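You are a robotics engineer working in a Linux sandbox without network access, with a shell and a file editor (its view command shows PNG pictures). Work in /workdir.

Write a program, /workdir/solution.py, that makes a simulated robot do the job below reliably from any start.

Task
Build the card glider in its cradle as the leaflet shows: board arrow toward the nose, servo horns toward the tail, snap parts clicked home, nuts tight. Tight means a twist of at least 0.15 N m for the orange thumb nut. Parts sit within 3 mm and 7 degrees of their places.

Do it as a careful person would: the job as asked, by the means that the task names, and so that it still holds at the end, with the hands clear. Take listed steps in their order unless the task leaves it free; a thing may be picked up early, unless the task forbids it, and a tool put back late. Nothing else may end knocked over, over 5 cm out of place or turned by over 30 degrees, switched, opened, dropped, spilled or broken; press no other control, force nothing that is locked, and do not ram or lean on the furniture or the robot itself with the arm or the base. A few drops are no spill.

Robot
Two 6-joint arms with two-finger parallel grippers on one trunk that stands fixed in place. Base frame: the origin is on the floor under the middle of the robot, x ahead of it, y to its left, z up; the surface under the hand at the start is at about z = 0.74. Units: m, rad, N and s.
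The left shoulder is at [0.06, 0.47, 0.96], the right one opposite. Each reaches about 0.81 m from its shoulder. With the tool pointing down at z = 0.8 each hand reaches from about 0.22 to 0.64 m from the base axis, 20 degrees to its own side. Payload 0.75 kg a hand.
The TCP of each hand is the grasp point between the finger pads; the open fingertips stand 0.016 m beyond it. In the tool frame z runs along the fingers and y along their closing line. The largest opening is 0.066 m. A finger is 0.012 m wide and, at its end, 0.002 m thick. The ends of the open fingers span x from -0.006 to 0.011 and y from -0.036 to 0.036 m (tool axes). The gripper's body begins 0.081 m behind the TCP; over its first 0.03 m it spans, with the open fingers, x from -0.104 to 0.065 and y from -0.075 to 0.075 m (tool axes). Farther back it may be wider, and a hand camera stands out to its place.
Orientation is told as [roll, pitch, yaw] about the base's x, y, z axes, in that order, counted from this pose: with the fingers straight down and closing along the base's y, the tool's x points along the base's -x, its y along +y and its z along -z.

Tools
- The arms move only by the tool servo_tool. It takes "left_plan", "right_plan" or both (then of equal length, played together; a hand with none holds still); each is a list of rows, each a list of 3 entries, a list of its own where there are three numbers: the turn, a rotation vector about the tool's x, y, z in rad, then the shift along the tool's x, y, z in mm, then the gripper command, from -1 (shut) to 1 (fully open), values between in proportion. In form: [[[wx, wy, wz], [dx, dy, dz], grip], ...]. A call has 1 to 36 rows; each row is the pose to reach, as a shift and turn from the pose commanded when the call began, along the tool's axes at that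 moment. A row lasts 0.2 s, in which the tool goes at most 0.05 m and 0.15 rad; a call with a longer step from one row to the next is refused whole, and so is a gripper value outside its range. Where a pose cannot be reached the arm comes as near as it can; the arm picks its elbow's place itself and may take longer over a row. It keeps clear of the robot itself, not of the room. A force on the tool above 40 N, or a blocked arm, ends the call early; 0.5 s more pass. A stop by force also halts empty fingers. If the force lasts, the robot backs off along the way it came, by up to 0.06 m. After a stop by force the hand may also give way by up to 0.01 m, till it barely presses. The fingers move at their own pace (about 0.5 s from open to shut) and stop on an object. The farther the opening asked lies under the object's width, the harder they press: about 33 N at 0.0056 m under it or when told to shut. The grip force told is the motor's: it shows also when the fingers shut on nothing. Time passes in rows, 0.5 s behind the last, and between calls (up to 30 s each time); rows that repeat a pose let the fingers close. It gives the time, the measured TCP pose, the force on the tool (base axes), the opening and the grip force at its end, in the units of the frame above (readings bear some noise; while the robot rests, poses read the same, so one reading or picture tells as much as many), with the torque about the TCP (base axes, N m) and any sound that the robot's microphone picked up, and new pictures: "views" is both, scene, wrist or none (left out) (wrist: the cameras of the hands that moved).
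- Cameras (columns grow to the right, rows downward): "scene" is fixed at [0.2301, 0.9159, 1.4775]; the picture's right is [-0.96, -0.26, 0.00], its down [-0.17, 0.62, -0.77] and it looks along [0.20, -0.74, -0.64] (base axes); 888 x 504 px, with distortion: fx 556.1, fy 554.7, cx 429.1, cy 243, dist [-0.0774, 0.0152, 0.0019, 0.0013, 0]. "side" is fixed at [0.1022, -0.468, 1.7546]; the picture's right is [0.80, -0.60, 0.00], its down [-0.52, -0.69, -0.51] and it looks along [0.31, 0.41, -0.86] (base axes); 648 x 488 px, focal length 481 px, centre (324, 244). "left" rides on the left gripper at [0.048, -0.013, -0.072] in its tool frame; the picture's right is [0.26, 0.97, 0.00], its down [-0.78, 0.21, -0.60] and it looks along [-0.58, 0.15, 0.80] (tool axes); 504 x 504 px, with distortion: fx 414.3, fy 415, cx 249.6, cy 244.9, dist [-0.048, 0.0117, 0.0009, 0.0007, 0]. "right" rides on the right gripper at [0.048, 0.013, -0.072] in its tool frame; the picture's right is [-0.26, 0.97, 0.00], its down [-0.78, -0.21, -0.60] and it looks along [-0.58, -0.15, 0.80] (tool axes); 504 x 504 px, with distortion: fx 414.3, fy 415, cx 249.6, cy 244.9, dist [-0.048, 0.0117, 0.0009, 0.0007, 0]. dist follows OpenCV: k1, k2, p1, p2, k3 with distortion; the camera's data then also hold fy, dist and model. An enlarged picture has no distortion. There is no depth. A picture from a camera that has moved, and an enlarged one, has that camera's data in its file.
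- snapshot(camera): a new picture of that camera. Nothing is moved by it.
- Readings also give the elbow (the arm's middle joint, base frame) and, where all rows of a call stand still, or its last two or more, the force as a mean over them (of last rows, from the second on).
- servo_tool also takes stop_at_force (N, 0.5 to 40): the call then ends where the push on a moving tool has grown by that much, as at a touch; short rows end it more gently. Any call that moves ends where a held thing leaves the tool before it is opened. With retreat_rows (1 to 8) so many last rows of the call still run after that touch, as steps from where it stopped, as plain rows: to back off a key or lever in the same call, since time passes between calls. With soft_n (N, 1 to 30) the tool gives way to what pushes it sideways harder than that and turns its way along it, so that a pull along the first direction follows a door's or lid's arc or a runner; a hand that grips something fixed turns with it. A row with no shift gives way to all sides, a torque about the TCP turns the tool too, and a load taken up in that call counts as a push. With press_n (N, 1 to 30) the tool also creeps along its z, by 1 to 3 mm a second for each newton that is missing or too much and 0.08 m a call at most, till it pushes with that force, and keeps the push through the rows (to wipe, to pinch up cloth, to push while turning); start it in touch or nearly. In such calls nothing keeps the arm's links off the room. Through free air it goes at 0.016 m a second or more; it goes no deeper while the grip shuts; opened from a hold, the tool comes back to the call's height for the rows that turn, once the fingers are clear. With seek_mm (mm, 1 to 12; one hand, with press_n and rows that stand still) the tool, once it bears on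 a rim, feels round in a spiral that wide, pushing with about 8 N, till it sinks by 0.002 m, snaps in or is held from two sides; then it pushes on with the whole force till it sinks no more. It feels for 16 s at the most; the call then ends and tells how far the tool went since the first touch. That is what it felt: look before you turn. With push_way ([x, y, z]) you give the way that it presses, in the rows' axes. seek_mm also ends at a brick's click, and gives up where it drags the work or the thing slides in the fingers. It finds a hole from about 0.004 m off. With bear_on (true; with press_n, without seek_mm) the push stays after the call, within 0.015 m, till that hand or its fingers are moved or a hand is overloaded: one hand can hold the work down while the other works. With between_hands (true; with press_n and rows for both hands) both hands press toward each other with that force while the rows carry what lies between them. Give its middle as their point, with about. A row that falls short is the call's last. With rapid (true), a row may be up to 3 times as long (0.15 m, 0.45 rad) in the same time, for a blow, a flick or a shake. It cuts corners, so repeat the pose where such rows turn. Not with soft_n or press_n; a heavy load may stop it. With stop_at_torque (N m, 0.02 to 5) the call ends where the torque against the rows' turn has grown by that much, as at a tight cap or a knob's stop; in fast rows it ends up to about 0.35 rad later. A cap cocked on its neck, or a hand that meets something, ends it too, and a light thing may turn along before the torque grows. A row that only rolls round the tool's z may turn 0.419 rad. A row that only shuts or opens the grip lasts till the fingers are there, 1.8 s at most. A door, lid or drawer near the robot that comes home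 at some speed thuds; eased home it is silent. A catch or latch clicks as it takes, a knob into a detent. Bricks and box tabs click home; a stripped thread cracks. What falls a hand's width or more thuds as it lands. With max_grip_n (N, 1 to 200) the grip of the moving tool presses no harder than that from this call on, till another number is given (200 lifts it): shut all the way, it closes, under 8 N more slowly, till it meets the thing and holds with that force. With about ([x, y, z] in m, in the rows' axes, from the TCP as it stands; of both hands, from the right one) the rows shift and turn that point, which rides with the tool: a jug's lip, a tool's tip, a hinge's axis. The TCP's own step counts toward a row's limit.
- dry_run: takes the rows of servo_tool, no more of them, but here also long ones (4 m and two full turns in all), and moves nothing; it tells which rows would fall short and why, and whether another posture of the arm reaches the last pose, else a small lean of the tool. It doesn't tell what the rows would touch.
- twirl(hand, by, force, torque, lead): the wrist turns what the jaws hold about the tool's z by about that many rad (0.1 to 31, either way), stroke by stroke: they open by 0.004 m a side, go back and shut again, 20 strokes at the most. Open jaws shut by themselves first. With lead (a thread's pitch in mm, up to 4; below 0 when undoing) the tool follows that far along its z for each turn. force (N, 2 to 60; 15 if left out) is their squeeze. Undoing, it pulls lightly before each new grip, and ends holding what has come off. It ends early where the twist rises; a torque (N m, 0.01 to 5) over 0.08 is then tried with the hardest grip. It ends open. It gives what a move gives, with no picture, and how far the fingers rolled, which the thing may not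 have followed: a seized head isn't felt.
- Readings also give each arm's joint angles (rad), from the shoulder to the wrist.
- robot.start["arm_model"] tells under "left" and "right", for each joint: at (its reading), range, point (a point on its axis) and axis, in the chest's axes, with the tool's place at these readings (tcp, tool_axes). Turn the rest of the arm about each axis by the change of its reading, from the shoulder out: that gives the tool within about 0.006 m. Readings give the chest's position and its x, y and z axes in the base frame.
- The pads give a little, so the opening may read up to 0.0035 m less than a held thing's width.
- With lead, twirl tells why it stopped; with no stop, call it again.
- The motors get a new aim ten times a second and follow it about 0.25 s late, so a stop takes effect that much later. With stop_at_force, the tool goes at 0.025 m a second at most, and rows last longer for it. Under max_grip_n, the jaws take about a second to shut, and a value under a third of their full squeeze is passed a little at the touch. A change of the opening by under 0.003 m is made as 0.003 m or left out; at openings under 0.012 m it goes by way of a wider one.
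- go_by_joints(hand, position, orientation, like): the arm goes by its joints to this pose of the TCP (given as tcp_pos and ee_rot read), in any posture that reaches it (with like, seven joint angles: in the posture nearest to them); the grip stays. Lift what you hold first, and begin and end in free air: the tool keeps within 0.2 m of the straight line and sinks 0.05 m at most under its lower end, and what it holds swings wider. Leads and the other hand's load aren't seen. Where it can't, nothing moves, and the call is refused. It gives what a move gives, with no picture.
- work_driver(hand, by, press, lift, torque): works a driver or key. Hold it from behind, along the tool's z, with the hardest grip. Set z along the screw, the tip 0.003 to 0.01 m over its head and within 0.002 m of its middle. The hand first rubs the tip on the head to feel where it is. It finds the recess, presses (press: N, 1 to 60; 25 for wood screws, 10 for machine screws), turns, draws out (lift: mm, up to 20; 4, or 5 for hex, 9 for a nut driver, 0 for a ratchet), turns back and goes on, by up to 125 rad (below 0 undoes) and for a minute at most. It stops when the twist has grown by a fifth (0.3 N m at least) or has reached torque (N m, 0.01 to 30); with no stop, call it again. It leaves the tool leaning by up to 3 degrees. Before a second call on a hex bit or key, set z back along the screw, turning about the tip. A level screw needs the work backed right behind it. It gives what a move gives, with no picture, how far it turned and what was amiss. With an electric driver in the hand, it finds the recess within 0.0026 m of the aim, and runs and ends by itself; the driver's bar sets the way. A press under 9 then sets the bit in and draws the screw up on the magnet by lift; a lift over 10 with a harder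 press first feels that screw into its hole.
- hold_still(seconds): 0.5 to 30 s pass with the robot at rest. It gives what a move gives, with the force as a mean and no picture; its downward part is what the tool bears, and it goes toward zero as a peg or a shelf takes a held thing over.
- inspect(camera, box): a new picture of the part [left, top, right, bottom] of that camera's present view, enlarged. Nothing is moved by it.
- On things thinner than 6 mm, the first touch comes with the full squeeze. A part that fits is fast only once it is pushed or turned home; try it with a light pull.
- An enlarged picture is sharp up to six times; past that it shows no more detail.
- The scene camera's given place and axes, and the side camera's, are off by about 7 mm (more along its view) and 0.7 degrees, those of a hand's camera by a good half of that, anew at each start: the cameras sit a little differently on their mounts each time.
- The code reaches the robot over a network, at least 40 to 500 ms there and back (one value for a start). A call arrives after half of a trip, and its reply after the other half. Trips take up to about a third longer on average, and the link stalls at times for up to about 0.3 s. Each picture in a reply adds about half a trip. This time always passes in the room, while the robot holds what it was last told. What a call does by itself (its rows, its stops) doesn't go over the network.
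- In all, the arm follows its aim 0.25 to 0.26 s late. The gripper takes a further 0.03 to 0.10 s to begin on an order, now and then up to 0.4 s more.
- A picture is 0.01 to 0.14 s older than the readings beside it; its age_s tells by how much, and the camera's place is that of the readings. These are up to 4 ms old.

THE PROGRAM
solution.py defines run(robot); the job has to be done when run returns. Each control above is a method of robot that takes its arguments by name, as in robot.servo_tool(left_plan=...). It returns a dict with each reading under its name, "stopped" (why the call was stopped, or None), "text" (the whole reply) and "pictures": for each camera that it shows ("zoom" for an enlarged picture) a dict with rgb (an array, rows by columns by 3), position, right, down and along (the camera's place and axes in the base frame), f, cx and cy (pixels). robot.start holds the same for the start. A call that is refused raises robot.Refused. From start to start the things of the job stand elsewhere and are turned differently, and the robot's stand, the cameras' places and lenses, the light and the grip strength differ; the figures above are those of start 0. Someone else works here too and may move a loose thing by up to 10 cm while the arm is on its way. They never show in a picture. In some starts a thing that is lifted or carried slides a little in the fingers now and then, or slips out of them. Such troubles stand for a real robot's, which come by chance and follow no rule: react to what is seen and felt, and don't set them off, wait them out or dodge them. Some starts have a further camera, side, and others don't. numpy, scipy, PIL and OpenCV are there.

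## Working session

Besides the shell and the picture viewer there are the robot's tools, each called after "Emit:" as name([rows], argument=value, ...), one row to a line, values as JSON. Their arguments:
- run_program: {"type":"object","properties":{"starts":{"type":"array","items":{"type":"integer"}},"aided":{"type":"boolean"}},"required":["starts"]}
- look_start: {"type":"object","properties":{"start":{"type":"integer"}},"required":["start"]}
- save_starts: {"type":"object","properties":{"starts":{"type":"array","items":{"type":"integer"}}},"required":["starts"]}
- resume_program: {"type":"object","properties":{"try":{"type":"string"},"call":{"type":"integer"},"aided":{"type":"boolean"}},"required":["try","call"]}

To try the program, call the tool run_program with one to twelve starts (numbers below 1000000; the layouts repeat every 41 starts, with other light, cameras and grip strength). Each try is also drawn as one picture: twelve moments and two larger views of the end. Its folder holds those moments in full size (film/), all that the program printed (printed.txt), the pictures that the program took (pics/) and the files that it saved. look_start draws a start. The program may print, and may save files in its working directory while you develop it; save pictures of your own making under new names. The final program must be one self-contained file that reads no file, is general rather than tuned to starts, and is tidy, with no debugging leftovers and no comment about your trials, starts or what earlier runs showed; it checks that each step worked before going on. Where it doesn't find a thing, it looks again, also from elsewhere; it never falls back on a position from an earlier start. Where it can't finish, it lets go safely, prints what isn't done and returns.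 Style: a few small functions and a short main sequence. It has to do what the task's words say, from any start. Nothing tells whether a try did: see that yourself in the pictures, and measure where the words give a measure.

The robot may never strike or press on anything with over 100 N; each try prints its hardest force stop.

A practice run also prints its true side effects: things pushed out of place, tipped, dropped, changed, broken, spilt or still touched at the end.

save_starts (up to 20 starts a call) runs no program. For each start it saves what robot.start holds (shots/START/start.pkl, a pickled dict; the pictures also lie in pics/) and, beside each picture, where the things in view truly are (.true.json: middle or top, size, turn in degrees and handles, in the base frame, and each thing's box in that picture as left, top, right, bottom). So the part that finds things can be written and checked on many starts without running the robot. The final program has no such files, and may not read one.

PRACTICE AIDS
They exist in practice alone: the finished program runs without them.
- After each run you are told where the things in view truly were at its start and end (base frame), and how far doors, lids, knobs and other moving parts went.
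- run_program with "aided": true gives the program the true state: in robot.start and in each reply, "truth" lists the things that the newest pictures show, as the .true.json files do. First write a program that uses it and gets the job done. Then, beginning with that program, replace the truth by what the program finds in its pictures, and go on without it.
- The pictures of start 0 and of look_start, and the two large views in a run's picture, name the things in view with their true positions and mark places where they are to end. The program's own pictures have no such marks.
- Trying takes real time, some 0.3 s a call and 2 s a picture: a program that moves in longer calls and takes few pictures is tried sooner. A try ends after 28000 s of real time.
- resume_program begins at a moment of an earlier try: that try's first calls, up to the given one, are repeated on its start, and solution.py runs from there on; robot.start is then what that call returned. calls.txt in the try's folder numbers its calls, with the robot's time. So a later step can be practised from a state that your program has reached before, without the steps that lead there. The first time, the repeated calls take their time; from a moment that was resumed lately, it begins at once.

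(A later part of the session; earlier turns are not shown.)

```bash
cd /workdir && cat src/05_arm.py
```

```text
# ---------------------------------------------------------------- the arms

UPPER_ARM, FOREARM, HAND, ELBOW_OFFSET = 305.9, 300.0, 199.7, 0.1974
DOWN = spin(y=np.pi)
JOINT_LOW = np.array([-2.6, -1.6, 0.65, -1.7, 0.29, -2.95])
JOINT_HIGH = np.array([2.6, 1.205, 2.85, 1.7, 2.1, 2.95])
# How far (rad) friction keeps each joint behind its aim, and how far the weight of each link bends it.
FRICTION = np.array([2.5, 14, 6, 3, 3, 3]) / 1000
SAG = np.array([[0, 20, 0, 0, 0, 0], [0, 5, 9.5, 0, 0, 0], [0, 0, 3, 0, 3, 0]]) / 1000
STIFFNESS = np.array([75, 265, 227, 30, 100, 10]) * 1000.0
# Spread of an arm's errors: joint offsets, sag under gravity, and the seat of its camera.
ARM_ERRORS = np.r_[np.array([1.5, 1, 1, 3.5, 1.5, 3.5, 0.4, 0.4, 0.5, 0.5]) * DEG, 2.5, 2.5, 5, np.full(3, 0.4 * DEG)]


def forward(shoulder, joints):
    heading, lift, elbow, twist, pitch, roll = joints
    return (pose(shoulder) @ spin(z=heading) @ spin(y=lift + ELBOW_OFFSET) @ shift(z=UPPER_ARM)
            @ spin(y=elbow - ELBOW_OFFSET) @ spin(z=twist) @ shift(z=FOREARM) @ spin(y=pitch)
            @ spin(z=roll) @ shift(z=HAND))


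def inverse(shoulder, tools):
    """Joint angles (elbow up, wrist bent down) for tool poses; a far pose leaves the elbow straight."""
    x, y, z = (tools[..., :3, 3] - HAND * tools[..., :3, 2] - shoulder).T
    heading = np.arctan2(y, x)
    bend = np.arccos(np.minimum((x * x + y * y + z * z - UPPER_ARM ** 2 - FOREARM ** 2) / (2 * UPPER_ARM * FOREARM), 1))
    lean = np.arctan2(np.hypot(x, y), z) - np.arctan2(FOREARM * np.sin(bend), UPPER_ARM + FOREARM * np.cos(bend))
    a, b, c = (tools[..., row, :3].T for row in range(3))
    a, b = np.cos(heading) * a + np.sin(heading) * b, np.cos(heading) * b - np.sin(heading) * a
    a, c = np.cos(lean + bend) * a - np.sin(lean + bend) * c, np.sin(lean + bend) * a + np.cos(lean + bend) * c
    return np.array([heading, lean - ELBOW_OFFSET, bend + ELBOW_OFFSET, np.arctan2(b[2], a[2]),
                     np.arctan2(np.hypot(a[2], b[2]), c[2]), np.arctan2(c[1], -c[0])]).T


def leverage(joints):
    """How far upper arm, forearm and hand stand out sideways, as shares of their lengths."""
    _, lift, elbow, _, pitch, _ = joints.T
    return np.sin([lift + ELBOW_OFFSET, lift + elbow, lift + elbow + pitch])


def idle_aim(joints):
    """The aims at which the motors just bear the arm's weight at these angles."""
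    return joints - leverage(joints) @ SAG


class Calibration:
    """A Kalman filter over the cradle's place (x, y, heading) and the errors of both arms."""

    def __init__(self):
        self.reset()

    def reset(self):
        self.state = np.r_[450.0, 0.0, -np.pi / 2, np.zeros(2 * len(ARM_ERRORS))]
        self.spread = np.diag(np.r_[80, 80, 5 * DEG, ARM_ERRORS, ARM_ERRORS] ** 2)

    def cradle(self):
        return shift(*self.state[:2], TABLE_Z) @ spin(z=self.state[2])

    def slopes(self, predict):
        """How the pose that predict() gives moves with each number of the state."""
        state, here, columns = self.state, predict(), []
        for self.state in state + np.eye(len(state)) * 1e-4:
            columns.append(gap(here, predict()) * 1e4)
        self.state = state
        return np.array(columns).T

    def doubt(self, predict):
        slopes = self.slopes(predict)
        return slopes @ self.spread @ slopes.T

    def learn(self, predict, measured, spread):
        """Takes in a measurement of the pose that predict() gives, unless it is far from believable."""
        before = self.state
        for _ in range(3):
            slopes = self.slopes(predict)
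            surprise = gap(predict(), measured) + slopes @ (self.state - before)
            weight = inv(slopes @ self.spread @ slopes.T + spread)
            gain = self.spread @ slopes.T @ weight
            self.state = before + gain @ surprise
        if surprise @ weight @ surprise > 60:
            self.state = before
            return False
        self.spread = self.spread - gain @ slopes @ self.spread
        self.spread = (self.spread + self.spread.T) / 2
        return True


class Arm:
    """One arm. `joints` are as read, `aim` as commanded; poses of the tool are true ones."""

    def __init__(self, robot, side, calibration):
        self.robot, self.side, self.calibration = robot, side, calibration
        self.sign = 1 if side == 'left' else -1
        self.shoulder = np.array([60.0, 470.0 * self.sign, 960.0])
        self.errors = np.arange(len(ARM_ERRORS)) + 3 + len(ARM_ERRORS) * (side == 'right')
        self.read(robot.start)
        camera = robot.start['pictures'][side]
        axes = Rotation.from_matrix(np.array([camera['right'], camera['down'], camera['along']]).T).as_matrix()
        self.seat = inv(forward(self.shoulder, self.joints)) @ pose(1000 * np.array(camera['position']), axes)
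        self.held, self.held_width, self.grasp, self.in_hand = None, 0.0, None, None
        self.grip, self.table_tint, self.tried = WIDEST, None, []
        self.parked, self.snapped, self.halted = False, False, False
        self.resync()

    def read(self, reply):
        axes = Rotation.from_euler('xyz', reply[self.side + '_ee_rot']).as_matrix()
        self.joints = inverse(self.shoulder, pose(1000 * np.array(reply[self.side + '_tcp_pos']), axes) @ DOWN)
        self.opening, self.lift = 1000 * reply[self.side + '_gripper_width'], reply[self.side + '_force'][2]
        self.torque, self.posture = np.array(reply[self.side + '_ft_torque']), reply[self.side + '_joint angles']
        return reply

    def offsets(self, joints):
        errors, (upper, fore, hand) = self.calibration.state[self.errors], leverage(joints)
        sag = np.array([errors[6] * upper + errors[7] * fore, errors[8] * fore, errors[9] * hand])
        return errors[:6] + sag.T @ np.eye(6)[[1, 2, 4]]

    def tool_at(self, joints):
        return forward(self.shoulder, joints + self.offsets(joints))

    def mount(self):
        return self.seat @ nudge(self.calibration.state[self.errors][10:])

    def camera_at(self, joints):
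        return self.tool_at(joints) @ self.mount()

    @property
    def tool(self):
        return self.tool_at(self.joints)

    def joints_for(self, tool):
        joints = inverse(self.shoulder, tool)
        return joints - self.offsets(joints - self.offsets(joints))

    def strain(self, tools):
        """How awkward poses are for the arm: 0 if easy, infinite if out of its range."""
        joints = self.joints_for(tools)
        slack = np.minimum(joints - JOINT_LOW, JOINT_HIGH - joints)
        strain = 3 * (np.maximum(1 - slack / (0.3, 0.2, 0.45, 0.6, 0.38, 0.3), 0) ** 2).sum(-1)
        return np.where(slack.min(-1) < 0, np.inf, strain)

    def play(self, aims, views='none', **options):
        """One call of the servo through these joint aims."""
        start = forward(self.shoulder, self.aim)
        steps = [gap(start, forward(self.shoulder, aim)) for aim in aims]
        rows = [[step[3:].tolist(), step[:3].tolist(), float(2 * self.grip / WIDEST - 1)] for step in steps]
        reply = self.read(self.robot.servo_tool(**{self.side + '_plan': rows}, views=views, **options))
        self.aim, self.halted = aims[-1], bool(reply['stopped']) or 'as far as the arm can' in reply['text']
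        self.snapped |= any(line.startswith('heard') and 'snap' in line for line in reply['text'].splitlines())
        if self.halted:
            self.resync()
        if self.held and self.opening < self.held_width - 4:
            kind, self.held, self.held_width = self.held.kind, self.held if self.opening > 2 else None, self.opening
            raise Trouble(f'the {kind} slipped in the fingers')
        return reply

    def follow(self, path, pace=1.0):
        """Goes through the joint angles of `path`, aiming ahead of each joint that moves."""
        aims, last = [self.aim], self.joints
        for joints in path:
            moving, lead = abs(joints - last) > 0.0005, np.sign(joints - last) * FRICTION
            start = np.where(moving, idle_aim(last) + lead, aims[-1])
            if norm(joints - last) < 0.15 and norm(start - aims[-1]) > 0.002:
                aims += self.between(aims[-1], start, 1.0)
            aims += self.between(aims[-1], np.where(moving, idle_aim(joints) + lead, start), pace)
            last = joints
        for first in range(1, len(aims), 18):
            self.play(aims[first:first + 18] + aims[-1:] * (first + 18 >= len(aims)))
            if self.halted:
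                raise Trouble(f'the {self.side} arm was stopped on its way')

    def between(self, start, end, pace):
        """Joint aims from start to end in steps that one row may take."""
        count = 1
        while True:
            aims = np.linspace(start, end, count + 1)
            poses = [forward(self.shoulder, aim) for aim in aims]
            worst = max(max(norm(step[:3]) / 46, norm(step[3:]) / 0.14) for step in map(gap, poses, poses[1:])) / pace
            if worst <= 1:
                return list(aims[1:])
            count = max(count + 1, int(count * worst))

    def line(self, goal):
        """Joint angles along the straight way to a tool pose."""
        start = self.tool
        step = gap(start, goal)
        count = int(max(norm(step[:3]) / 25, norm(step[3:]) / 0.1)) + 1
        return [self.joints_for(start @ nudge(step * (i + 1) / count)) for i in range(count)]

    def slopes(self, point):
        """How a point of the tool shifts and how the tool turns with each joint, in the room's axes."""
        here = self.tool
        return np.array([apart(here, self.tool_at(self.joints + step), point) for step in np.eye(6) * 1e-5]).T * 1e5

    def step_for(self, wanted, point):
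        """A small joint step: down by the shoulder, sideways by waist and wrist, which stick least."""
        slopes, step = self.slopes(point), np.zeros(6)
        step[1] = wanted[2] / slopes[2, 1]
        weights, free = np.array([1, 1, 0, 30, 30, 50]), [0, 3, 4, 5]
        rows = slopes[:, free] * weights[:, None]
        step[free] = np.linalg.solve(rows.T @ rows + np.diag(np.array([100, 5, 5, 5]) ** 2),
                                     rows.T @ ((wanted - slopes @ step) * weights))
        return step

    def move(self, aim, pace=0.15, rests=3):
        return self.play(self.between(self.aim, aim, pace) + [aim] * rests)

    def trim(self, goal, point, sink=0.0):
        """Halves the sideways miss of a point of the tool, and lowers it by `sink`."""
        wanted = apart(self.tool, goal, point) / 2
        wanted[2] = -sink
        return self.move(self.aim + self.step_for(wanted, point))

    def press(self, point, force):
        """Bears down with a point of the tool, with about this many newtons, and in no other way."""
        return self.move(idle_aim(self.joints) - self.slopes(point)[2] * (force + 4) / STIFFNESS)

    def wiggle(self, size):
        """Circles with the wrist, ever wider up to `size` rad and back, and rocks about the tool's axis."""
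        phase = np.arange(1, 33)[:, None] * np.pi / 4
        width = 0.004 + size * np.minimum(phase / (6 * np.pi), 1)
        wrist = np.hstack([np.cos(phase), np.sin(phase), np.sin(0.6 * phase)]) * width
        return self.play([*(self.aim + np.pad(wrist, ((0, 0), (3, 0)))), self.aim, self.aim])

    def relax(self):
        """Takes all push off the joints."""
        return self.move(idle_aim(self.joints), 0.4, 1)

    def resync(self):
        """Commands the arm to stay where it is, so that its aim is known again."""
        self.aim = idle_aim(self.joints)
        wanted = forward(self.shoulder, self.aim) @ inv(DOWN)
        self.read(self.robot.go_by_joints(
            hand=self.side, position=(wanted[:3, 3] / 1000).tolist(), like=list(self.posture),
            orientation=Rotation.from_matrix(wanted[:3, :3]).as_euler('xyz').tolist()))

    def set_grip(self, opening, **options):
        self.grip = min(opening, WIDEST)
        return self.play([self.aim] * 2, **options)

    def look(self):
        return Picture(self.play([self.aim], views='wrist')['pictures'][self.side], self)
```

```bash
cd /workdir && cat src/09_work.py
```

```text
# ---------------------------------------------------------------- taking parts up and putting them down


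# Half the size of the lettering that alone tells the top of a plain box, and the rolls that leave its outline the same.
LETTERING = {'receiver': ((3, 13), (0, 90, -90, 180)), 'battery': ((7, 18), (0, 180))}


def sight_again(bench, picture, part, reach, yaw=0.0):
    """A new sighting of a loose part near where it is thought to be, or turned there by `yaw`."""
    others, guess = bench.around(picture, part), pose(part.middle) @ spin(z=yaw) @ pose(-part.middle) @ part.where
    found = best_part(picture, part.kind, [guess], others, picture.depths(others), reach)
    log('turned' if yaw else 'again', part.kind, found.score, gap(guess, found.where), found.evidence)  #D
    yaw or show(picture, [(part.shape, found.where)], others, part.kind)  #D
    return found


def lettering(picture, part, where, depths):
    """Above 0 if the picture shows lettering on the top of a box at this pose, below 0 if that face is plain."""
    half = np.array(LETTERING[part.kind][0])
    points = carry(where, np.insert(pixel_grid(-half, half, 0.5).reshape(-1, 2), 2, 2 * part.shape.half[2], axis=1))
    column, row = np.clip(np.rint(picture.pixels(points)).astype(int), 0, picture.size - 1).T
    seen = depths[row, column] > norm(points - picture.eye, axis=1)
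    if seen.mean() < 0.6 or unit(picture.eye - points.mean(0)) @ where[:3, 2] < 0.3:
        return 0.0
    low, high = np.percentile(picture.smooth[row, column].min(1)[seen], (15, 92))
    return np.log((high + 10) / (low + 10)) - 0.25


def merit(part, found):
    """How much speaks for a new sighting of a part: the picture, whether parts usually lie so, that it is not in
    the table, and that it has not swapped its ends."""
    usual = max(found.where[2, :3] @ rest[2, :3] for rest in usual_rests(found.kind))
    sunk = TABLE_Z - carry(found.where, found.shape.corners)[:, 2].min()
    swapped = part.heading_checked and found.where[:3, 0] @ part.where[:3, 0] < -0.7
    return (found.evidence * np.interp(usual, (0.94, 0.99, 0.9995), (0.9, 0.96, 1)) * np.interp(sunk, (4, 14), (1, 0.75))
            * (0.8 if swapped else 1))


def sight_closely(bench, picture, part):
    """A new sighting of a loose part that tells which way up and round it lies, and whether it leans."""
    kind, shape, others, worth = part.kind, part.shape, bench.around(picture, part), partial(merit, part)
    depths, centre = picture.depths(others), carry(part.where, shape.balance)
    tumbled = [[shift(*centre[:2]) @ where for where in lyings(kind, [rest])] for rest in all_rests(kind)]
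    level = [best_part(picture, kind, guesses, others, depths, 20) for guesses in [[part.where], *tumbled]]
    best = max(level, key=worth).where
    centre, heading = carry(best, shape.balance), np.arctan2(best[1, 0], best[0, 0])
    level += [best_part(picture, kind, [lying(shape, centre, heading + half, rest)], others, depths, 12)
              for rest in usual_rests(kind) for half in (0, np.pi)]
    level.sort(key=worth)
    leaning = [best_part(picture, kind, [found.where], others, depths, 0, 10) for found in level[-4:] if found.score]
    found = max(level + leaning, key=worth)
    if kind in LETTERING and found.score:
        rolled = [found.where @ shift(*shape.middle) @ spin(y=roll * DEG) @ shift(*-shape.middle) for roll in LETTERING[kind][1]]
        log('lettering', np.array([lettering(picture, part, where, depths) for where in rolled]))  #D
        found.where = max(rolled, key=lambda where: lettering(picture, part, where, depths) + 0.01 * where[2, 2])
    log('closely', kind, found.score, 'level', np.array([f.score for f in level[-4:]]), 'lean', np.array([f.score for f in leaning]), gap(part.where, found.where), 'up', found.where[2, :3], 'truth', truth_error(found, DEV['truth'] or []))  #D
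    show(picture, [(shape, found.where)], others, kind)  #D
    return found


def renew(bench, part, found, least):
    """Takes over a new sighting of a loose part, or forgets the part if that is too poor."""
    if found.score < least:
        bench.loose.remove(part)
        bench.refuted.append((part.kind, part.middle))
        raise Trouble(f'the {part.kind} is not where it was')
    part.where = found.where
    return found.score


def inspect(bench, part):
    """Looks from near by at a loose part and at what lies beside it."""
    picture = view(bench, bench.arms, part.middle, 170 + part.shape.radius, part=part)
    if clearance([(CRADLE, bench.cradle)], part.middle[None])[0] < 60:
        sight_cradle(bench, picture)
    part.score = renew(bench, part, sight_closely(bench, picture, part), 0.42)
    for other in bench.loose:
        if other is not part and norm(other.middle - part.middle) < other.shape.radius + 90:
            found = sight_again(bench, picture, other, 8)
            other.where = found.where if found.score > 0.6 else other.where
    afloat = carry(part.where, part.shape.corners)[:, 2].min() - TABLE_Z
    part.where = shift(z=-afloat * (afloat < 4)) @ part.where


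def confirm(bench, picture, part):
    """Sights a part from the hand that comes for it, and checks which way round it lies; gives the score."""
    found, part.heading_checked = sight_again(bench, picture, part, 12), True
    turned = found if part.kind in SYMMETRY else sight_again(bench, picture, part, 12, np.pi)
    if turned.evidence > 1.2 * found.evidence:
        renew(bench, part, turned, 0.45)
        raise Trouble(f'the {part.kind} lies the other way round')
    return renew(bench, part, found, 0.33)


def sight_held(bench, picture):
    """Measures how the held part sits in the fingers; it may have slid or turned in them."""
    arm, others, best = picture.arm, bench.around(picture, picture.arm.held), None
    frame = inv(arm.in_hand) @ TIP
    for mm, degrees, spans in [((1, 0.7, 1), 0.7, (16, 8, 4)), ((4, 0.7, 4), (1, 6, 1), (40, 16, 8, 4)),
                               ((5, 2, 5), (5, 14, 5), (70, 30, 12, 6, 4))]:
        fit = Fit(picture, arm.held.shape, picture.tool @ arm.in_hand, doubt(mm, degrees, frame), others, spans)
        log('held', arm.held.kind, fit.score, fit.count, gap(frame, inv(fit.where) @ picture.tool @ TIP)) if best is None or fit.score > best.score + 0.05 else None  #D
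        best = fit if best is None or fit.score > best.score + 0.05 else best
    show(picture, [(arm.held.shape, best.where)], others, 'held')  #D
    if best.score < (0.24 if arm.held.kind == 'hatch' else 0.3):
        raise Trouble(f'the {arm.held.kind} sits badly in the fingers')
    arm.in_hand = inv(picture.tool) @ best.where


def close_in(arm, goal):
    """Moves the last bit along the fingers to a grasp, keeping to the line."""
    miss = np.zeros(6)
    for back in (14, 0):
        stop = goal @ shift(z=-back)
        arm.follow(arm.line(shift(z=max(-miss[2], 0)) @ stop), 0.3)
        for _ in range(6):
            miss, blocked = apart(stop, arm.tool, TIP[:3, 3]), arm.lift > 7.5
            log('   close', back, miss, DEV['last'][arm.side + '_force'])  #D
            if blocked and miss[2] > 3.5:
                raise Trouble(f'the {arm.side} hand meets something')
            if miss[2] < (-6 if back else -2.5):
                arm.follow(arm.line(stop), 0.3)
            elif norm(miss[:2]) > 1 or not (back or blocked or miss[2] < 1.5):
                arm.trim(stop, TIP[:3, 3], 0 if back or blocked else np.clip(miss[2] - 0.5, 0, 3))
            else:
                break
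        if back and norm(miss[:2]) > 4:
            raise Trouble(f'the {arm.side} hand does not get to its place')


def take(bench, part, station):
    """Picks a loose part up, looking at it twice more on the way."""
    arm, grasp, reach = station.arm, station.grasp, inv(part.where) @ station.tool
    arm.tried.append(station.tool)
    arm.grip = WIDEST
    travel(bench, arm, station.above)
    score = confirm(bench, arm.look(), part)
    arm.set_grip(station.opening)
    arm.follow(arm.line(part.where @ reach @ shift(z=-28)), 0.5)
    renew(bench, part, sight_again(bench, arm.look(), part, 4), 0.6 * score)
    close_in(arm, part.where @ reach)
    miss = gap(part.where @ reach, arm.tool)
    arm.set_grip(0, max_grip_n=200)
    log('shut', arm.opening, grasp.width, miss)  #D
    if not -4.5 < arm.opening - grasp.width < 1.5:
        let_go(arm, station.opening, (station.above - station.tool)[:3, 3])
        raise Trouble(f'the fingers missed the {part.kind}')
    arm.held, arm.held_width, arm.grasp = part, arm.opening, grasp
    arm.in_hand = inv(grasp.tool @ nudge(miss * (1, 0, 1, 0, 1, 0)))
    bench.loose.remove(part)
    arm.follow([way_out(bench.things(), arm, arm.joints, 40)], 0.4)
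    sight_held(bench, arm.look())


def let_go(arm, opening, away=(0, 0, 45)):
    arm.held = None
    arm.set_grip(opening)
    arm.follow(arm.line(pose(away) @ arm.tool), 0.4)
    arm.grip = WIDEST


def touch_down(arm, goal):
    """Lowers the hand to a goal, or till it bears on something; gives by how much it is off."""
    arm.follow(arm.line(shift(z=7) @ goal), 0.4)
    for _ in range(16):
        off = apart(goal, arm.tool, TIP[:3, 3])
        log('   down', off, DEV['last'][arm.side + '_force'])  #D
        if arm.lift > 7 and off[2] < 7 or off[2] < -9:
            break
        arm.trim(goal, TIP[:3, 3], 2.5)
    return off


def set_down(bench, station):
    """Lowers the held part till it bears on the table, and lets go."""
    arm, part = station.arm, station.arm.held
    travel(bench, arm, shift(z=35) @ station.where @ inv(arm.in_hand))
    off = touch_down(arm, station.where @ inv(arm.in_hand))
    arm.relax()
    part.where = fallen(part.shape, shift(*off[:2]) @ station.where)
    bench.loose.append(part)
    let_go(arm, station.opening, (station.above - station.tool)[:3, 3])


def slide(bench, part):
    """Draws a part that no hand can take along the table, with shut fingertips on its top."""
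    part.slid += 1
    if part.slid > 4:
        raise Trouble(f'the {part.kind} stays out of reach')
    move, arm, tool, end = plan_to_slide(bench, part)
    log('SLIDE', part.kind, arm.side, carry(tool, TIP[:3, 3]) - part.middle, move, np.arccos(-tool[2, 2]) / DEG)  #D
    arm.tried.append(tool)
    arm.grip, reach = WIDEST, inv(part.where) @ tool
    travel(bench, arm, tool @ shift(z=-STAND_OFF))
    confirm(bench, arm.look(), part)
    arm.set_grip(0)
    touch_down(arm, part.where @ reach)
    pressed = shift(z=-11) @ arm.tool
    arm.follow([arm.joints_for(pressed @ nudge(share * gap(tool, end))) for share in np.linspace(0, 1, 5)], 0.15)
    log('   slid', apart(pressed, arm.tool, TIP[:3, 3]), DEV['last'][arm.side + '_force'])  #D
    part.where = shift(*apart(pressed, arm.tool, TIP[:3, 3])[:2]) @ part.where
    arm.relax()
    let_go(arm, 0, (0, 0, 35))


def put_away(bench, arm):
    """Sets the held part down on the handiest free spot."""
    things, spots = bench.things(), np.array(free_spots(bench, arm.held, [present_rest(arm.held)]))
    tools = spots @ inv(arm.in_hand)
    prices = efforts(arm, tools) + crowding(Relief(things).room(tools)) + norm(tools[:, :3, 3] - arm.tool[:3, 3], axis=1) / 200
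    stations = [Station(things, arm, arm.grasp, spots[i], prices[i]) for i in np.argsort(prices)[:12]]
    set_down(bench, min(stations, key=lambda station: station.cost))


# ---------------------------------------------------------------- fitting parts

# For each kind: how far above its seat it meets it, at which x of its own, whether it snaps in, and by how much
# it keeps off the fuselage's wall (along x) on its way down.
JOINS = {
    'board': (7.3, 0, True, 0), 'receiver': (6.5, 0, False, 0), 'battery': (6.5, 0, False, 0),
    'boom': (14.3, 69.5, True, -3), 'servo': (19, 0, False, 0), 'tailplane': (22, 0, False, 0), 'fin': (12, 0, True, 0),
    'left wing': (22.3, 15, False, 0), 'right wing': (22.3, 15, False, 0), 'nut': (12.3, 0, False, 0),
    'hatch': (5, 0, True, 0), 'nose': (14.3, -14, True, 3)}
NUT_TRAVEL = 7.0


def base_of(bench, seat):
    """What a seat is on, as (shape, pose) pairs in the cradle's frame: the tail so far, or else the fuselage."""
    tail = [(part.shape, part.where) for part in bench.fitted if part.kind in ('boom', 'tailplane')]
    return tail if tail and seat[0, 3] < -100 else [(HULL, np.eye(4))]


def sight_seat(bench, picture, seat):
    """Where a seat is as this picture has it, also if the glider has shifted in its cradle."""
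    cradle, base = sight_cradle(bench, picture), base_of(bench, seat)
    cradle = bench.cradle if cradle is None else cradle
    shape, others = joined(base), bench.around(picture, *(shape for shape, _ in base))
    firm, shifted = (Fit(picture, shape, cradle, doubt(mm, degrees, seat), others, spans)
                     for mm, degrees, spans in [(1, 0.5, (20, 8, 4)), (7, 2.5, (70, 30, 12, 6, 4))])
    log('base', firm.score, firm.count, gap(cradle @ seat, firm.where @ seat), 'shifted', shifted.score, gap(cradle @ seat, shifted.where @ seat))  #D
    fit = shifted if shifted.score > firm.score + 0.12 else firm
    show(picture, [(shape, fit.where)], others, 'base')  #D
    return (fit.where if fit.score > 0.45 and fit.count > 60 else cradle) @ seat


def take_aim(bench, arm, seat):
    """Where the seat is, from a picture that also tells how the part is held."""
    picture = arm.look()
    target = sight_seat(bench, picture, seat)
    sight_held(bench, picture)
    log('OFF', gap(target, picture.tool @ arm.in_hand))  #D
    return target


def lower(arm, goal, point, entry, floor):
    """Lowers the held part to `floor` mm above its seat, feeling about where it bears; gives the height reached."""
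    touches, free = 0, 5.2
    for _ in range(50):
        off = apart(goal, arm.tool, point)
        log('   lower', off, 'lead %.0f' % (1000 * (arm.aim - arm.joints)[1]), DEV['last'][arm.side + '_force'])  #D
        if off[2] > entry + 2:
            free = np.clip(arm.lift, free, 7.5)
        bearing, inside = arm.lift > free + 1.3, off[2] < entry - 2.5
        touches += bearing
        if off[2] < floor + 1.2 or touches > 12 or (bearing and inside and off[2] < floor + 3):
            break
        if bearing and touches % 3 == 0:
            log('   wiggle')  #D
            arm.wiggle(0.001 * touches + 0.002)
        elif bearing:
            arm.trim(goal, point, -1.5 * (arm.lift > free + 3.3))
        elif inside:
            arm.trim(goal, point, np.clip(off[2] - floor, 1.5, 4))
        else:
            steady = norm(off[:2]) < max(0.8, (off[2] - entry - 1) / 2) or off[2] < entry + 1
            arm.trim(goal, point, steady * np.clip((off[2] - entry) / 2, 1.5, 4))
    return off[2]


def snap_home(arm, point):
    """Pushes the part down, harder and harder until it clicks; tells whether it did."""
    for force in (5, 10, 15, 20, 24, 27, 30):
        if arm.snapped or arm.press(point, force)['stopped']:
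            break
        log('   push', force, carry(arm.tool, point), DEV['last'][arm.side + '_force'])  #D
    arm.relax()
    return arm.snapped


def put_in(bench, station, seat):
    """Brings the held part to its seat, puts it in and lets go."""
    arm, part = station.arm, station.arm.held
    (entry, mate, snaps, aside), floor = JOINS[part.kind], NUT_TRAVEL * (part.kind == 'nut')
    arm.tried.append(station.tool)
    travel(bench, arm, shift(z=entry + 25) @ station.where @ shift(x=aside) @ inv(arm.in_hand))
    for _ in range(3):
        target = take_aim(bench, arm, seat)
        arm.follow(arm.line(target @ shift(aside, 0, entry + 6) @ inv(arm.in_hand)), 0.4)
        target, arm.snapped = take_aim(bench, arm, seat), False
        point = carry(arm.in_hand, (mate, 0, 0))
        checkpoint(bench, 'lined up')  #D
        height = lower(arm, target @ inv(arm.in_hand), point, entry, floor)
        log('HEIGHT', part.kind, height)  #D
        if height < entry - 2 and snap_home(arm, point) if snaps else height < max(floor + 3, entry - 8):
            arm.relax()
            return let_go(arm, station.opening)
        take_aim(bench, arm, seat)  #D
        arm.follow(arm.line(target @ shift(0, 0, entry + 4) @ inv(arm.in_hand)), 0.3)
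    raise Trouble(f'the {part.kind} does not go into its seat')


def check_seated(bench, arm, part, seat):
    """Looks whether a part that was let go lies in its seat; if not, it counts as loose again."""
    picture = arm.look()
    resting, others = sight_seat(bench, picture, seat) @ shift(z=NUT_TRAVEL * (part.kind == 'nut')), bench.around(picture)
    home, off = (Fit(picture, part.shape, resting @ shift(z=rise), doubt((0.7, 0.7, mm), degrees), others, spans)
                 for rise, mm, degrees, spans in [(0, 0.7, 1.5, (10, 5)), (6, 6, 4, (40, 16, 8, 5))])
    miss, clicked = gap(resting, off.where), JOINS[part.kind][2]
    log('FINAL', part.kind, home.score, off.score, gap(resting, home.where), miss)  #D
    show(picture, [(part.shape, home.where)], others, 'final')  #D
    if not clicked and max(home.score, off.score) < 0.3:
        raise Trouble(f'the {part.kind} is gone from its seat')
    if not clicked and off.score > home.score + 0.08 and (miss[2] > 2.5 or norm(miss[3:]) > 5 * DEG):
        part.where = off.where
        bench.loose.append(part)
        raise Trouble(f'the {part.kind} is not down in its seat')
    part.where = seat
    bench.fitted.append(part)
```

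```bash
cd /workdir && cat src/10_nut.py src/11_main.py
```

```text
# ---------------------------------------------------------------- tightening a nut

NUT_POINT, NUT_OPENING = np.array([0, 0, 10.0]), 40.0
SEATED_TWIST, TIGHT_TWIST, AMPLE_TWIST = 0.16, 0.3, 0.42


def nut_grip(arm, nut):
    """The tool pose for turning a nut, as upright as the arm's reach allows."""
    heading = np.arctan2(*(nut[:3, 3] - arm.shoulder)[1::-1])
    tools = [shift(*carry(nut, (0, 0, 14))) @ spin(z=heading) @ spin(y=-lean * DEG) @ DOWN @ pose(-NUT_POINT) for lean in range(30)]
    return next((tool for tool in tools if arm.joints_for(tool)[2] > 0.73), tools[-1])


def stroke(arm, nut):
    """Joint angles that turn the fingers clockwise round a nut, as far as the waist and the wrist alone can."""
    start, free = arm.tool, np.eye(6)[[0, 3, 4, 5]]
    centre = np.r_[nut[:2, 3], carry(start, NUT_POINT)[2]]

    def miss(change, angle):
        tool, closing = arm.tool_at(arm.joints + change @ free), turn((0, 0, angle)) @ unit(start[:3, 1] * (1, 1, 0))
        return np.r_[(carry(tool, NUT_POINT) - centre) * (4, 4, 1), 30 * (tool[:3, 1] - closing)]

    steps = [least_squares(miss, (0, 0, 0, -angle), args=(angle,)) for angle in np.arange(91, -92, -7) * DEG]
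    path = [arm.joints + step.x @ free for step in steps if norm(step.fun) < 1.7]
    if len(path) < 5:
        raise Trouble('the hand cannot turn the nut')


def swivel(arm, path):
    """Follows a piece of a stroke with shoulder and elbow still; gives the twist (N m) at its end, from the torque
    reading and from how far the last joint is held back."""
    arm.follow(np.where(np.isin(range(6), (1, 2)), arm.joints, path))
    twist = (STIFFNESS[5] * (arm.aim - arm.joints)[5] / 1000 - arm.torque @ arm.tool[:3, 2]) / 2
    log('   twist', twist, 'roll %.0f' % (arm.joints[5] / DEG), 'miss', apart(arm.tool_at(path[-1]), arm.tool, NUT_POINT)[:3], 1000 * (arm.joints - path[-1])[1:3], 'w', arm.opening, DEV['last'][arm.side + '_force'], DEV['last'][arm.side + '_ft_torque'])  #D
    return twist


def run_down(arm, path):
    """One stroke with a light grip; tells whether the nut met resistance, or the fingers ride off it."""
    legs, width = np.array_split(path[1:], len(path) // 10 + 1), arm.opening
    return any(swivel(arm, leg) > SEATED_TWIST or arm.opening < width - 1.5 for leg in legs)


def pull_tight(arm, path):
    """Half a stroke in small steps with the hardest grip, until the twist is ample; gives the twist that it held."""
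    last = held = 0.0
    for joints in np.vstack([np.linspace(a, b, 4)[1:] for a, b in zip(path[:13], path[1:])]):
        if held > AMPLE_TWIST or arm.opening < 19.5:
            break
        twist = swivel(arm, [joints])
        last, held = twist, max(held, min(last, twist))
    return held


def sight_nut(bench, arm, part):
    """The pose that a nut has when it is tight, and how far above that it is."""
    picture = arm.look()
    seat, others = sight_seat(bench, picture, part.where), bench.around(picture, part)
    fit = Fit(picture, part.shape, seat @ shift(z=4), doubt((1, 1, 4), 0.5), others, (30, 12, 5))
    log('nut', fit.score, gap(seat, fit.where))  #D
    show(picture, [(part.shape, fit.where)], others, 'nut')  #D
    if fit.score < 0.4:
        bench.fitted.remove(part)
        raise Trouble('the nut is not on its stud')
    height = gap(seat, fit.where)[2]
    return fit.where @ shift(z=-height), height


def tighten(bench, part):
    """Runs a nut down its stud, stroke by stroke, and pulls it tight."""
    nut = bench.cradle @ part.where
    arm = min(bench.arms, key=lambda arm: norm(nut[:3, 3] - arm.shoulder))
    arm.grip = WIDEST
    travel(bench, arm, shift(z=45) @ nut_grip(arm, nut))
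    nut, path, seated, twists = sight_nut(bench, arm, part)[0], None, False, [0.0, 0.0]
    arm.grip = NUT_OPENING
    for _ in range(70):
        if path is None or abs(arm.joints - path[0])[1:3].max() > 0.003:
            close_in(arm, nut_grip(arm, nut))
            arm.relax()
            path = stroke(arm, nut)
            log('stroke', arm.side, len(path), 'lean', np.arccos(-arm.tool[2, 2]) / DEG, apart(nut_grip(arm, nut), arm.tool, NUT_POINT))  #D
        swivel(arm, path[:max(np.searchsorted(path[:, 5], arm.joints[5]), 1)][::-1])
        arm.set_grip(0, max_grip_n=200 if seated else 12)
        if abs(arm.opening - 22.5) > 3:
            raise Trouble('the fingers missed the nut')
        if seated:
            twists = sorted([*twists, pull_tight(arm, path)])
            log('PULLS', np.array(twists[2:]))  #D
        seated = twists[-1] > TIGHT_TWIST or not seated and run_down(arm, path)
        arm.relax()
        arm.set_grip(NUT_OPENING)
        if twists[-1] > AMPLE_TWIST or twists[-2] > TIGHT_TWIST:
            arm.grip = WIDEST
            arm.follow(arm.line(shift(z=45) @ nut_grip(arm, nut)), 0.4)
            if sight_nut(bench, arm, part)[1] < 2.5:
                return
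            break
    raise Trouble('the nut does not get tight')


# ---------------------------------------------------------------- the job


def search(bench, sides, enough):
    """Looks over the whole table, from one side after another, until enough() holds."""
    for side in sides:
        pictures = [picture for arm in bench.arms if not enough() for picture in survey(bench, arm, side)]
        for picture in pictures:
            if not enough():
                sight_strays(bench, picture)


def recover(bench):
    """After a mishap: lifts the working hand clear, puts down what it holds and looks around for what is lost."""
    for arm in bench.arms:
        if arm.parked:
            continue
        place = np.r_[arm.tool[:2, 3], TABLE_Z]
        if arm.held:
            arm.follow(arm.line(shift(z=25) @ arm.tool), 0.4)
            put_away(bench, arm)
        elif arm.tool[2, 3] < TABLE_Z + 110:
            arm.grip = max(arm.grip, min(arm.opening + 10, WIDEST))
            arm.follow([way_out(bench.things(), arm, arm.joints, 45)], 0.4)
        arm.grip = WIDEST
        for side in (0, 60, -60):
            if bench.missing():
                for part in bench.loose:
                    part.score = min(part.score, 0.5 + norm(part.middle - place) / 800)
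                picture = view(bench, [arm], place, 330, side)
                sight_parts(bench, picture)
                sight_strays(bench, picture)


def persist(bench, tries, action, *arguments):
    """Does an action, and starts it over after each mishap."""
    for left in reversed(range(tries)):
        try:
            if left < tries - 1:
                recover(bench)
            return action(bench, *arguments)
        except (Trouble, bench.robot.Refused) as trouble:
            log('TROUBLE', trouble)  #D
            checkpoint(bench, 'trouble')  #D
            if not left:
                raise Trouble(str(trouble)) from trouble


def make_room(bench, step):
    """Moves the loose parts away that the part of this step would overhang."""
    shade = [(shadow([step]), bench.cradle)]
    for part in list(bench.loose):
        if part.kind != step[0] and clearance(shade, carry(part.where, part.shape.points)).min() < 12:
            inspect(bench, part)
            stations = plan(bench, part, free_spots(bench, part, [present_rest(part)], ahead=len(STEPS)))
            log('ROOM', part.kind, *['| %s w%d o%d c%.1f lean %.0f at %s' % (s.arm.side, s.grasp.width, s.opening, s.cost, np.arccos(-s.tool[2, 2]) / DEG, s.where[:2, 3].round()) for s in stations])  #D
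            if stations:
                take(bench, part, stations[0])
                set_down(bench, stations[1])


def choose(bench, kind, seat):
    """A loose part of this kind, freshly looked at, and its stations on the way to the seat, if it has any."""
    def candidates():
        return [part for part in bench.loose if part.kind == kind]

    search(bench, (0, 50, -50), candidates)
    parts, in_view = candidates(), carry(bench.cradle, joined(base_of(bench, seat)).middle)
    if len(parts) > 1:
        parts.sort(key=lambda part: total_cost(plan(bench, part, (), bench.cradle @ seat, in_view)))
    for part in parts:
        inspect(bench, part)
        stations = plan_to_seat(bench, part, bench.cradle @ seat, in_view)
        log('PLAN', kind, *['| %s w%d o%d c%.1f lean %.0f at %s' % (s.arm.side, s.grasp.width, s.opening, s.cost, np.arccos(-s.tool[2, 2]) / DEG, s.where[:2, 3].round()) for s in stations])  #D
        if stations:
            return part, stations
    if not parts:
        raise Trouble(f'no {kind} is to be seen')
    return parts[0], []


def fit(bench, kind, place):
    """Brings a part to its seat, if need be by way of the table."""
    for _ in range(8):
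        part, stations = choose(bench, kind, shift(*place))
        if not stations:
            slide(bench, part)
            continue
        seat = inv(bench.cradle) @ stations[-1].where
        take(bench, part, stations[0])
        if len(stations) == 2:
            put_in(bench, stations[1], seat)
            return check_seated(bench, stations[1].arm, part, seat)
        set_down(bench, stations[1])
        checkpoint(bench, 'set down')  #D
    raise Trouble(f'the {kind} cannot be brought to its seat')


def do_step(bench, number):
    if len(bench.fitted) == number:
        make_room(bench, STEPS[number])
        fit(bench, *STEPS[number])
    if STEPS[number][0] == 'nut':
        tighten(bench, bench.fitted[-1])
    for arm in bench.arms:
        arm.tried.clear()


def get_bearings(bench):
    bench.calibration.reset()
    bench.cradle_found, bench.leaflet = False, None
    for arm in bench.arms:
        calibrate(bench, arm)


def get_ready(bench):
    persist(bench, 3, get_bearings)
    for arm in reversed(bench.arms):
        persist(bench, 2, survey, arm)
    persist(bench, 2, search, (45, -45), lambda: not bench.missing())
    log('LOOSE', 'missing', bench.missing(), [(p.kind, truth_error(p, DEV['all'])) for p in bench.loose if truth_error(p, DEV['all']) is not None and abs(truth_error(p, DEV['all'])).max() > 12])  #D


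def clear_hands(bench):
    for arm in bench.arms:
        if arm.held:
            put_away(bench, arm)
        park(bench, arm)


def run(robot):
    bench, done = Bench(robot), 0
    try:
        get_ready(bench)
        for number in range(len(STEPS)):
            checkpoint(bench, STEPS[number][0])  #D
            persist(bench, 7, do_step, number)
            done += 1
    except Trouble as trouble:
        print(f'Stopped: {trouble}.')
    try:
        persist(bench, 3, clear_hands)
    except Trouble as trouble:
        print(f'The hands could not be cleared: {trouble}.')
    print('Not done: ' + ', '.join(kind for kind, _ in STEPS[done:]) if done < len(STEPS) else 'The glider is built.')
```

```bash
cd /workdir && grep -E "TROUBLE|SLIDE|ROOM|Traceback" runs/028_start*/log.txt | grep -v start67 | grep -v start64 | cut -c1-200; echo; grep -h PULLS runs/028_start*/log.txt | cut -c1-120; echo; head -c 3500 runs/028_start64/log.txt; ls runs/028_start64/ov | head -30; cat dev/m
```

```text
runs/028_start65/log.txt: 118 p036   312s TROUBLE the battery is not where it was
runs/028_start65/log.txt: 353 p083   806s ROOM fin | left w44 o58 c5.3 lean 30 at [385. 266.] | left w44 o58 c3.0 lean 43 at [452. 405.]
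runs/028_start66/log.txt: 493 p106  1000s ROOM nut | left w24 o38 c0.0 lean 2 at [267.  70.] | left w24 o38 c0.0 lean 0 at [350. 200.]
runs/028_start66/log.txt: 889 p124  1704s TROUBLE the fingers missed the nut
runs/028_start66/log.txt: 929 p125  1776s TROUBLE the fingers missed the nut
runs/028_start66/log.txt:1024 p126  1946s TROUBLE the fingers missed the nut
runs/028_start68/log.txt: 278 p063   664s TROUBLE the servo is not down in its seat
runs/028_start68/log.txt: 371 p076   880s TROUBLE the servo is gone from its seat
runs/028_start68/log.txt: 376 p078   907s TROUBLE the servo is not where it was
runs/028_start68/log.txt: 575 p118  1376s ROOM hatch | left w44 o58 c0.0 lean 1 at [583. 402.] | left w44 o58 c0.0 lean 0 at [470. 540.]
runs/028_start69/log.txt: 155 p049   440s TROUBLE the battery is not where it was
runs/028_start69/log.txt: 354 p089   835s TROUBLE the servo is not where it was
runs/028_start69/log.txt: 950 p163  2123s TROUBLE the nut is not where it was
runs/028_start69/log.txt:1249 p186  2816s TROUBLE the hatch does not go into its seat
runs/028_start70/log.txt: 504 p114  1072s ROOM nut | left w24 o38 c0.0 lean 3 at [290.  78.] | left w24 o38 c0.0 lean 0 at [250. -20.]
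runs/028_start71/log.txt: 935 p150  2310s TROUBLE the nut is not where it was
runs/028_start73/log.txt:  65 p023   202s TROUBLE the fingers missed the board
runs/028_start73/log.txt: 144 p040   373s TROUBLE the battery slipped in the fingers
runs/028_start73/log.txt: 178 p049   447s ROOM fin | left w44 o58 c1.1 lean 37 at [459. 377.] | left w44 o58 c2.3 lean 45 at [367. 181.]
runs/028_start73/log.txt: 557 p116  1278s TROUBLE the left wing is not where it was
runs/028_start74/log.txt:  58 p023   192s TROUBLE the board is not where it was
runs/028_start74/log.txt: 502 p107  1105s TROUBLE no clear way for the left arm
runs/028_start74/log.txt: 585 p122  1277s ROOM nut | left w24 o38 c0.4 lean 23 at [301.  61.] | left w24 o38 c0.4 lean 23 at [550. 220.]
runs/028_start75/log.txt: 360 p081   802s ROOM fin | left w44 o58 c0.3 lean 7 at [360. 417.] | left w44 o58 c0.2 lean 15 at [552. 418.] | left w44 o58 c1.6 lean 45 at [552. 418.] | left w44 o58 c2.3 l

1110 p126  2326s PULLS [0.44]
1327 p135  2835s PULLS [0.43]
 811 p124  1560s PULLS [0.1]
1287 p127  2429s PULLS [0.43]
1535 p136  2985s PULLS [0.46]
1454 p169  3150s PULLS [0.44]
1760 p178  3856s PULLS [0.44]
 940 p160  2098s PULLS [0.42]
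1136 p172  2546s PULLS [0.52]
1179 p132  2362s PULLS [0.39]
1196 p132  2388s PULLS [0.39 0.43]
1454 p141  2982s PULLS [0.45]
 925 p147  2280s PULLS [0.42]
1139 p159  2846s PULLS [0.53]
 843 p124  1741s PULLS [0.43]
1004 p133  2119s PULLS [0.46]
1206 p139  2660s PULLS [0.37]
1224 p139  2691s PULLS [0.37 0.46]
1513 p148  3378s PULLS [0.44]
 898 p140  2018s PULLS [0.44]
1178 p149  2667s PULLS [0.46]
 898 p128  1902s PULLS [0.43]
1080 p137  2332s PULLS [0.43]

   2 p-01     2s swing right False 0 room 50.00 wanted 20 out False False
   3 p-01     6s swing left False 0 room 50.00 wanted 20 out False False
   5 p000     9s fingers left 0.76 365 [-2.43 2.41 -1.77 | 0.30 0.13 0.11]
   5 p000     9s cradle left 0.22 1221 [-162.31 -22.39 -4.51 | 0.81 -1.53 0.14] prior 120.66
   5 p000     9s   cradle not taken
   5 p000     9s swing left False 0 room 32.94 wanted 20 out False False
   7 p001    17s cradle left 0.17 1060 [-147.08 -14.61 -15.18 | 1.23 -2.86 -4.05] prior 118.71
   7 p001    17s   cradle not taken
   7 p001    17s swing left False 0 room 33.96 wanted 20 out False False
   9 p002    24s cradle left 0.08 1656 [-60.88 -27.48 3.91 | 3.02 0.36 1.33] prior 118.18
   9 p002    24s   cradle not taken
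   9 p002    24s swing left False 0 room 43.92 wanted 20 out False False
  12 p003    34s cradle left 0.21 792 [-157.37 -32.38 6.44 | 1.75 0.45 -4.28] prior 118.98
  12 p003    34s   cradle not taken
  12 p003    34s swing left False 0 room 44.91 wanted 20 out False False
  14 p004    41s cradle left 0.13 1314 [-97.70 1.62 0.04 | -2.05 -3.38 -1.09] prior 119.62
  14 p004    41s   cradle not taken
  14 p004    41s swing left False 0 room 50.00 wanted 20 out False False
  16 p005    48s cradle left 0.10 1267 [-98.05 -19.16 13.93 | 0.58 -2.58 -11.39] prior 118.26
  16 p005    48s   cradle not taken
  16 p005    48s TROUBLE the left hand camera does not make out the cradle
  16 p005    48s CHECKPOINT trouble real 118 cpu 23
  16 p005    48s swing left False 0 room 50.00 wanted 20 out False False
  18 p006    56s   blob blue [ 75.93 430.53] 3323.93 [('battery', 0.65)]
  18 p006    56s   blob orange [246.08 282.82] 561.61 [('fin', 0.32), ('nut', 0.56)]
  18 p006    56s   blob orange [232.47 440.72] 761.31 [('nose', 0.2), ('fin', 0.0), ('nut', 0.47)]
  18 p006    56s   blob orange [114.78 499.62] 409.56 [('fin', 0.26), ('nut', 0.33)]
  18 p006    56s   blob white [252.73 116.2 ] 166.24 [('board', 0.0), ('servo', 0.69)]
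  18 p006    56s   blob white [ 93.54 291.14] 1269.04 [('left wing', 0.38), ('right wing', 0.62), ('tailplane', 0.28)]
  18 p006    56s   blob white [366.41 381.31] 2086.04 [('boom', 0.21), ('left wing', 0.58), ('right wing', 0.28)]
  18 p006    56s   blob black [267.71 100.18] 194.11 [('hatch', 0.0)]
  18 p006    56s   blob black [400.55  86.99] 233.00 [('hatch', 0.0)]
  18 p006    56s   blob black [312.58 206.6 ] 565.56 [('hatch', 0.0)]
  18 p006    56s   blob black [359.71 275.56] 215.31 [('hatch', 0.0)]
  18 p006    56s   stray nose [232.47 440.72] 761.31 0 0.31
  18 p006    56s   stray nose [115.67 500.2 ] 494.92 0 0.00
  18 p006    56s   stray fin [232.47 440.72] 761.31 0 0.29
  18 p006    56s   stray fin [115.67 500.2 ] 494.92 0 0.23
  18 p006    56s   stray nut [232.47 440.72] 761.31 0 0.46
  18 p006    56s   stray nut [115.67 500.2 ] 494.92 0 0.36
  18 p006    56s   stray boom [467.05 467.9 ] 1056.98 258.90 0.00
  18 p006    56s   stray tailplane [467.05 467.9 ] 1056.98 258.90 0.00
  18 p006    56s   stray board [303.23  86.46] 20.80 0 0.00
  18 p006    56s   stray board [ 30.75 145.32] 62.02 0 0.37
  18 p006    56s   stray board [451.73 416.02] 52.78 251.61 0.00
  18 p006    56s   stray servo [303.23  86.46] 20.80 0 0.00
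  18 p006    56s   stray servo [ 30.75 145.32] 62.02 0 0.00
  18 p006    56s   stray servo [451.73 416.02] 52.78 251.61 0.00
  18 p006    56s   stray hatch [470.    11.07] 188.71 0 0.00
  18 p006    56s   stray hatch [267.7  100.19] 195.69 0 0.00
  18 p006    56sp000_cradle.jpg
p001_cradle.jpg
p002_cradle.jpg
p003_cradle.jpg
p004_cradle.jpg
p005_cradle.jpg
p006_parts.jpg
p006_strays.jpg
p007_parts.jpg
p007_strays.jpg
p008_parts.jpg
p008_strays.jpg
p009_cradle.jpg
p010_cradle.jpg
p011_cradle.jpg
p012_cradle.jpg
p013_cradle.jpg
p014_cradle.jpg
p015_parts.jpg
p015_strays.jpg
p016_parts.jpg
p016_strays.jpg
p017_parts.jpg
p017_strays.jpg
p018_cradle.jpg
p019_cradle.jpg
p020_cradle.jpg
p021_cradle.jpg
p022_cradle.jpg
p023_cradle.jpg
#!/bin/bash
# usage: m cols size files... -> tmp/a.png
exec /workdir/dev/py - "$@" <<'P'
import sys
from PIL import Image, ImageDraw
cols,size,fs=int(sys.argv[1]),int(sys.argv[2]),sys.argv[3:]
o=Image.new('RGB',(cols*size,(len(fs)+cols-1)//cols*size))
for i,f in enumerate(fs):
    im=Image.open(f).convert('RGB'); k=size/max(im.size); im=im.resize((int(im.width*k),int(im.height*k)),Image.LANCZOS)
    ImageDraw.Draw(im).text((3,3),f.replace('runs/','').replace('/ov','')[-45:],fill=(255,255,0)); o.paste(im,(i%cols*size,i//cols*size))
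o.save('/workdir/tmp/a.png')
P
```

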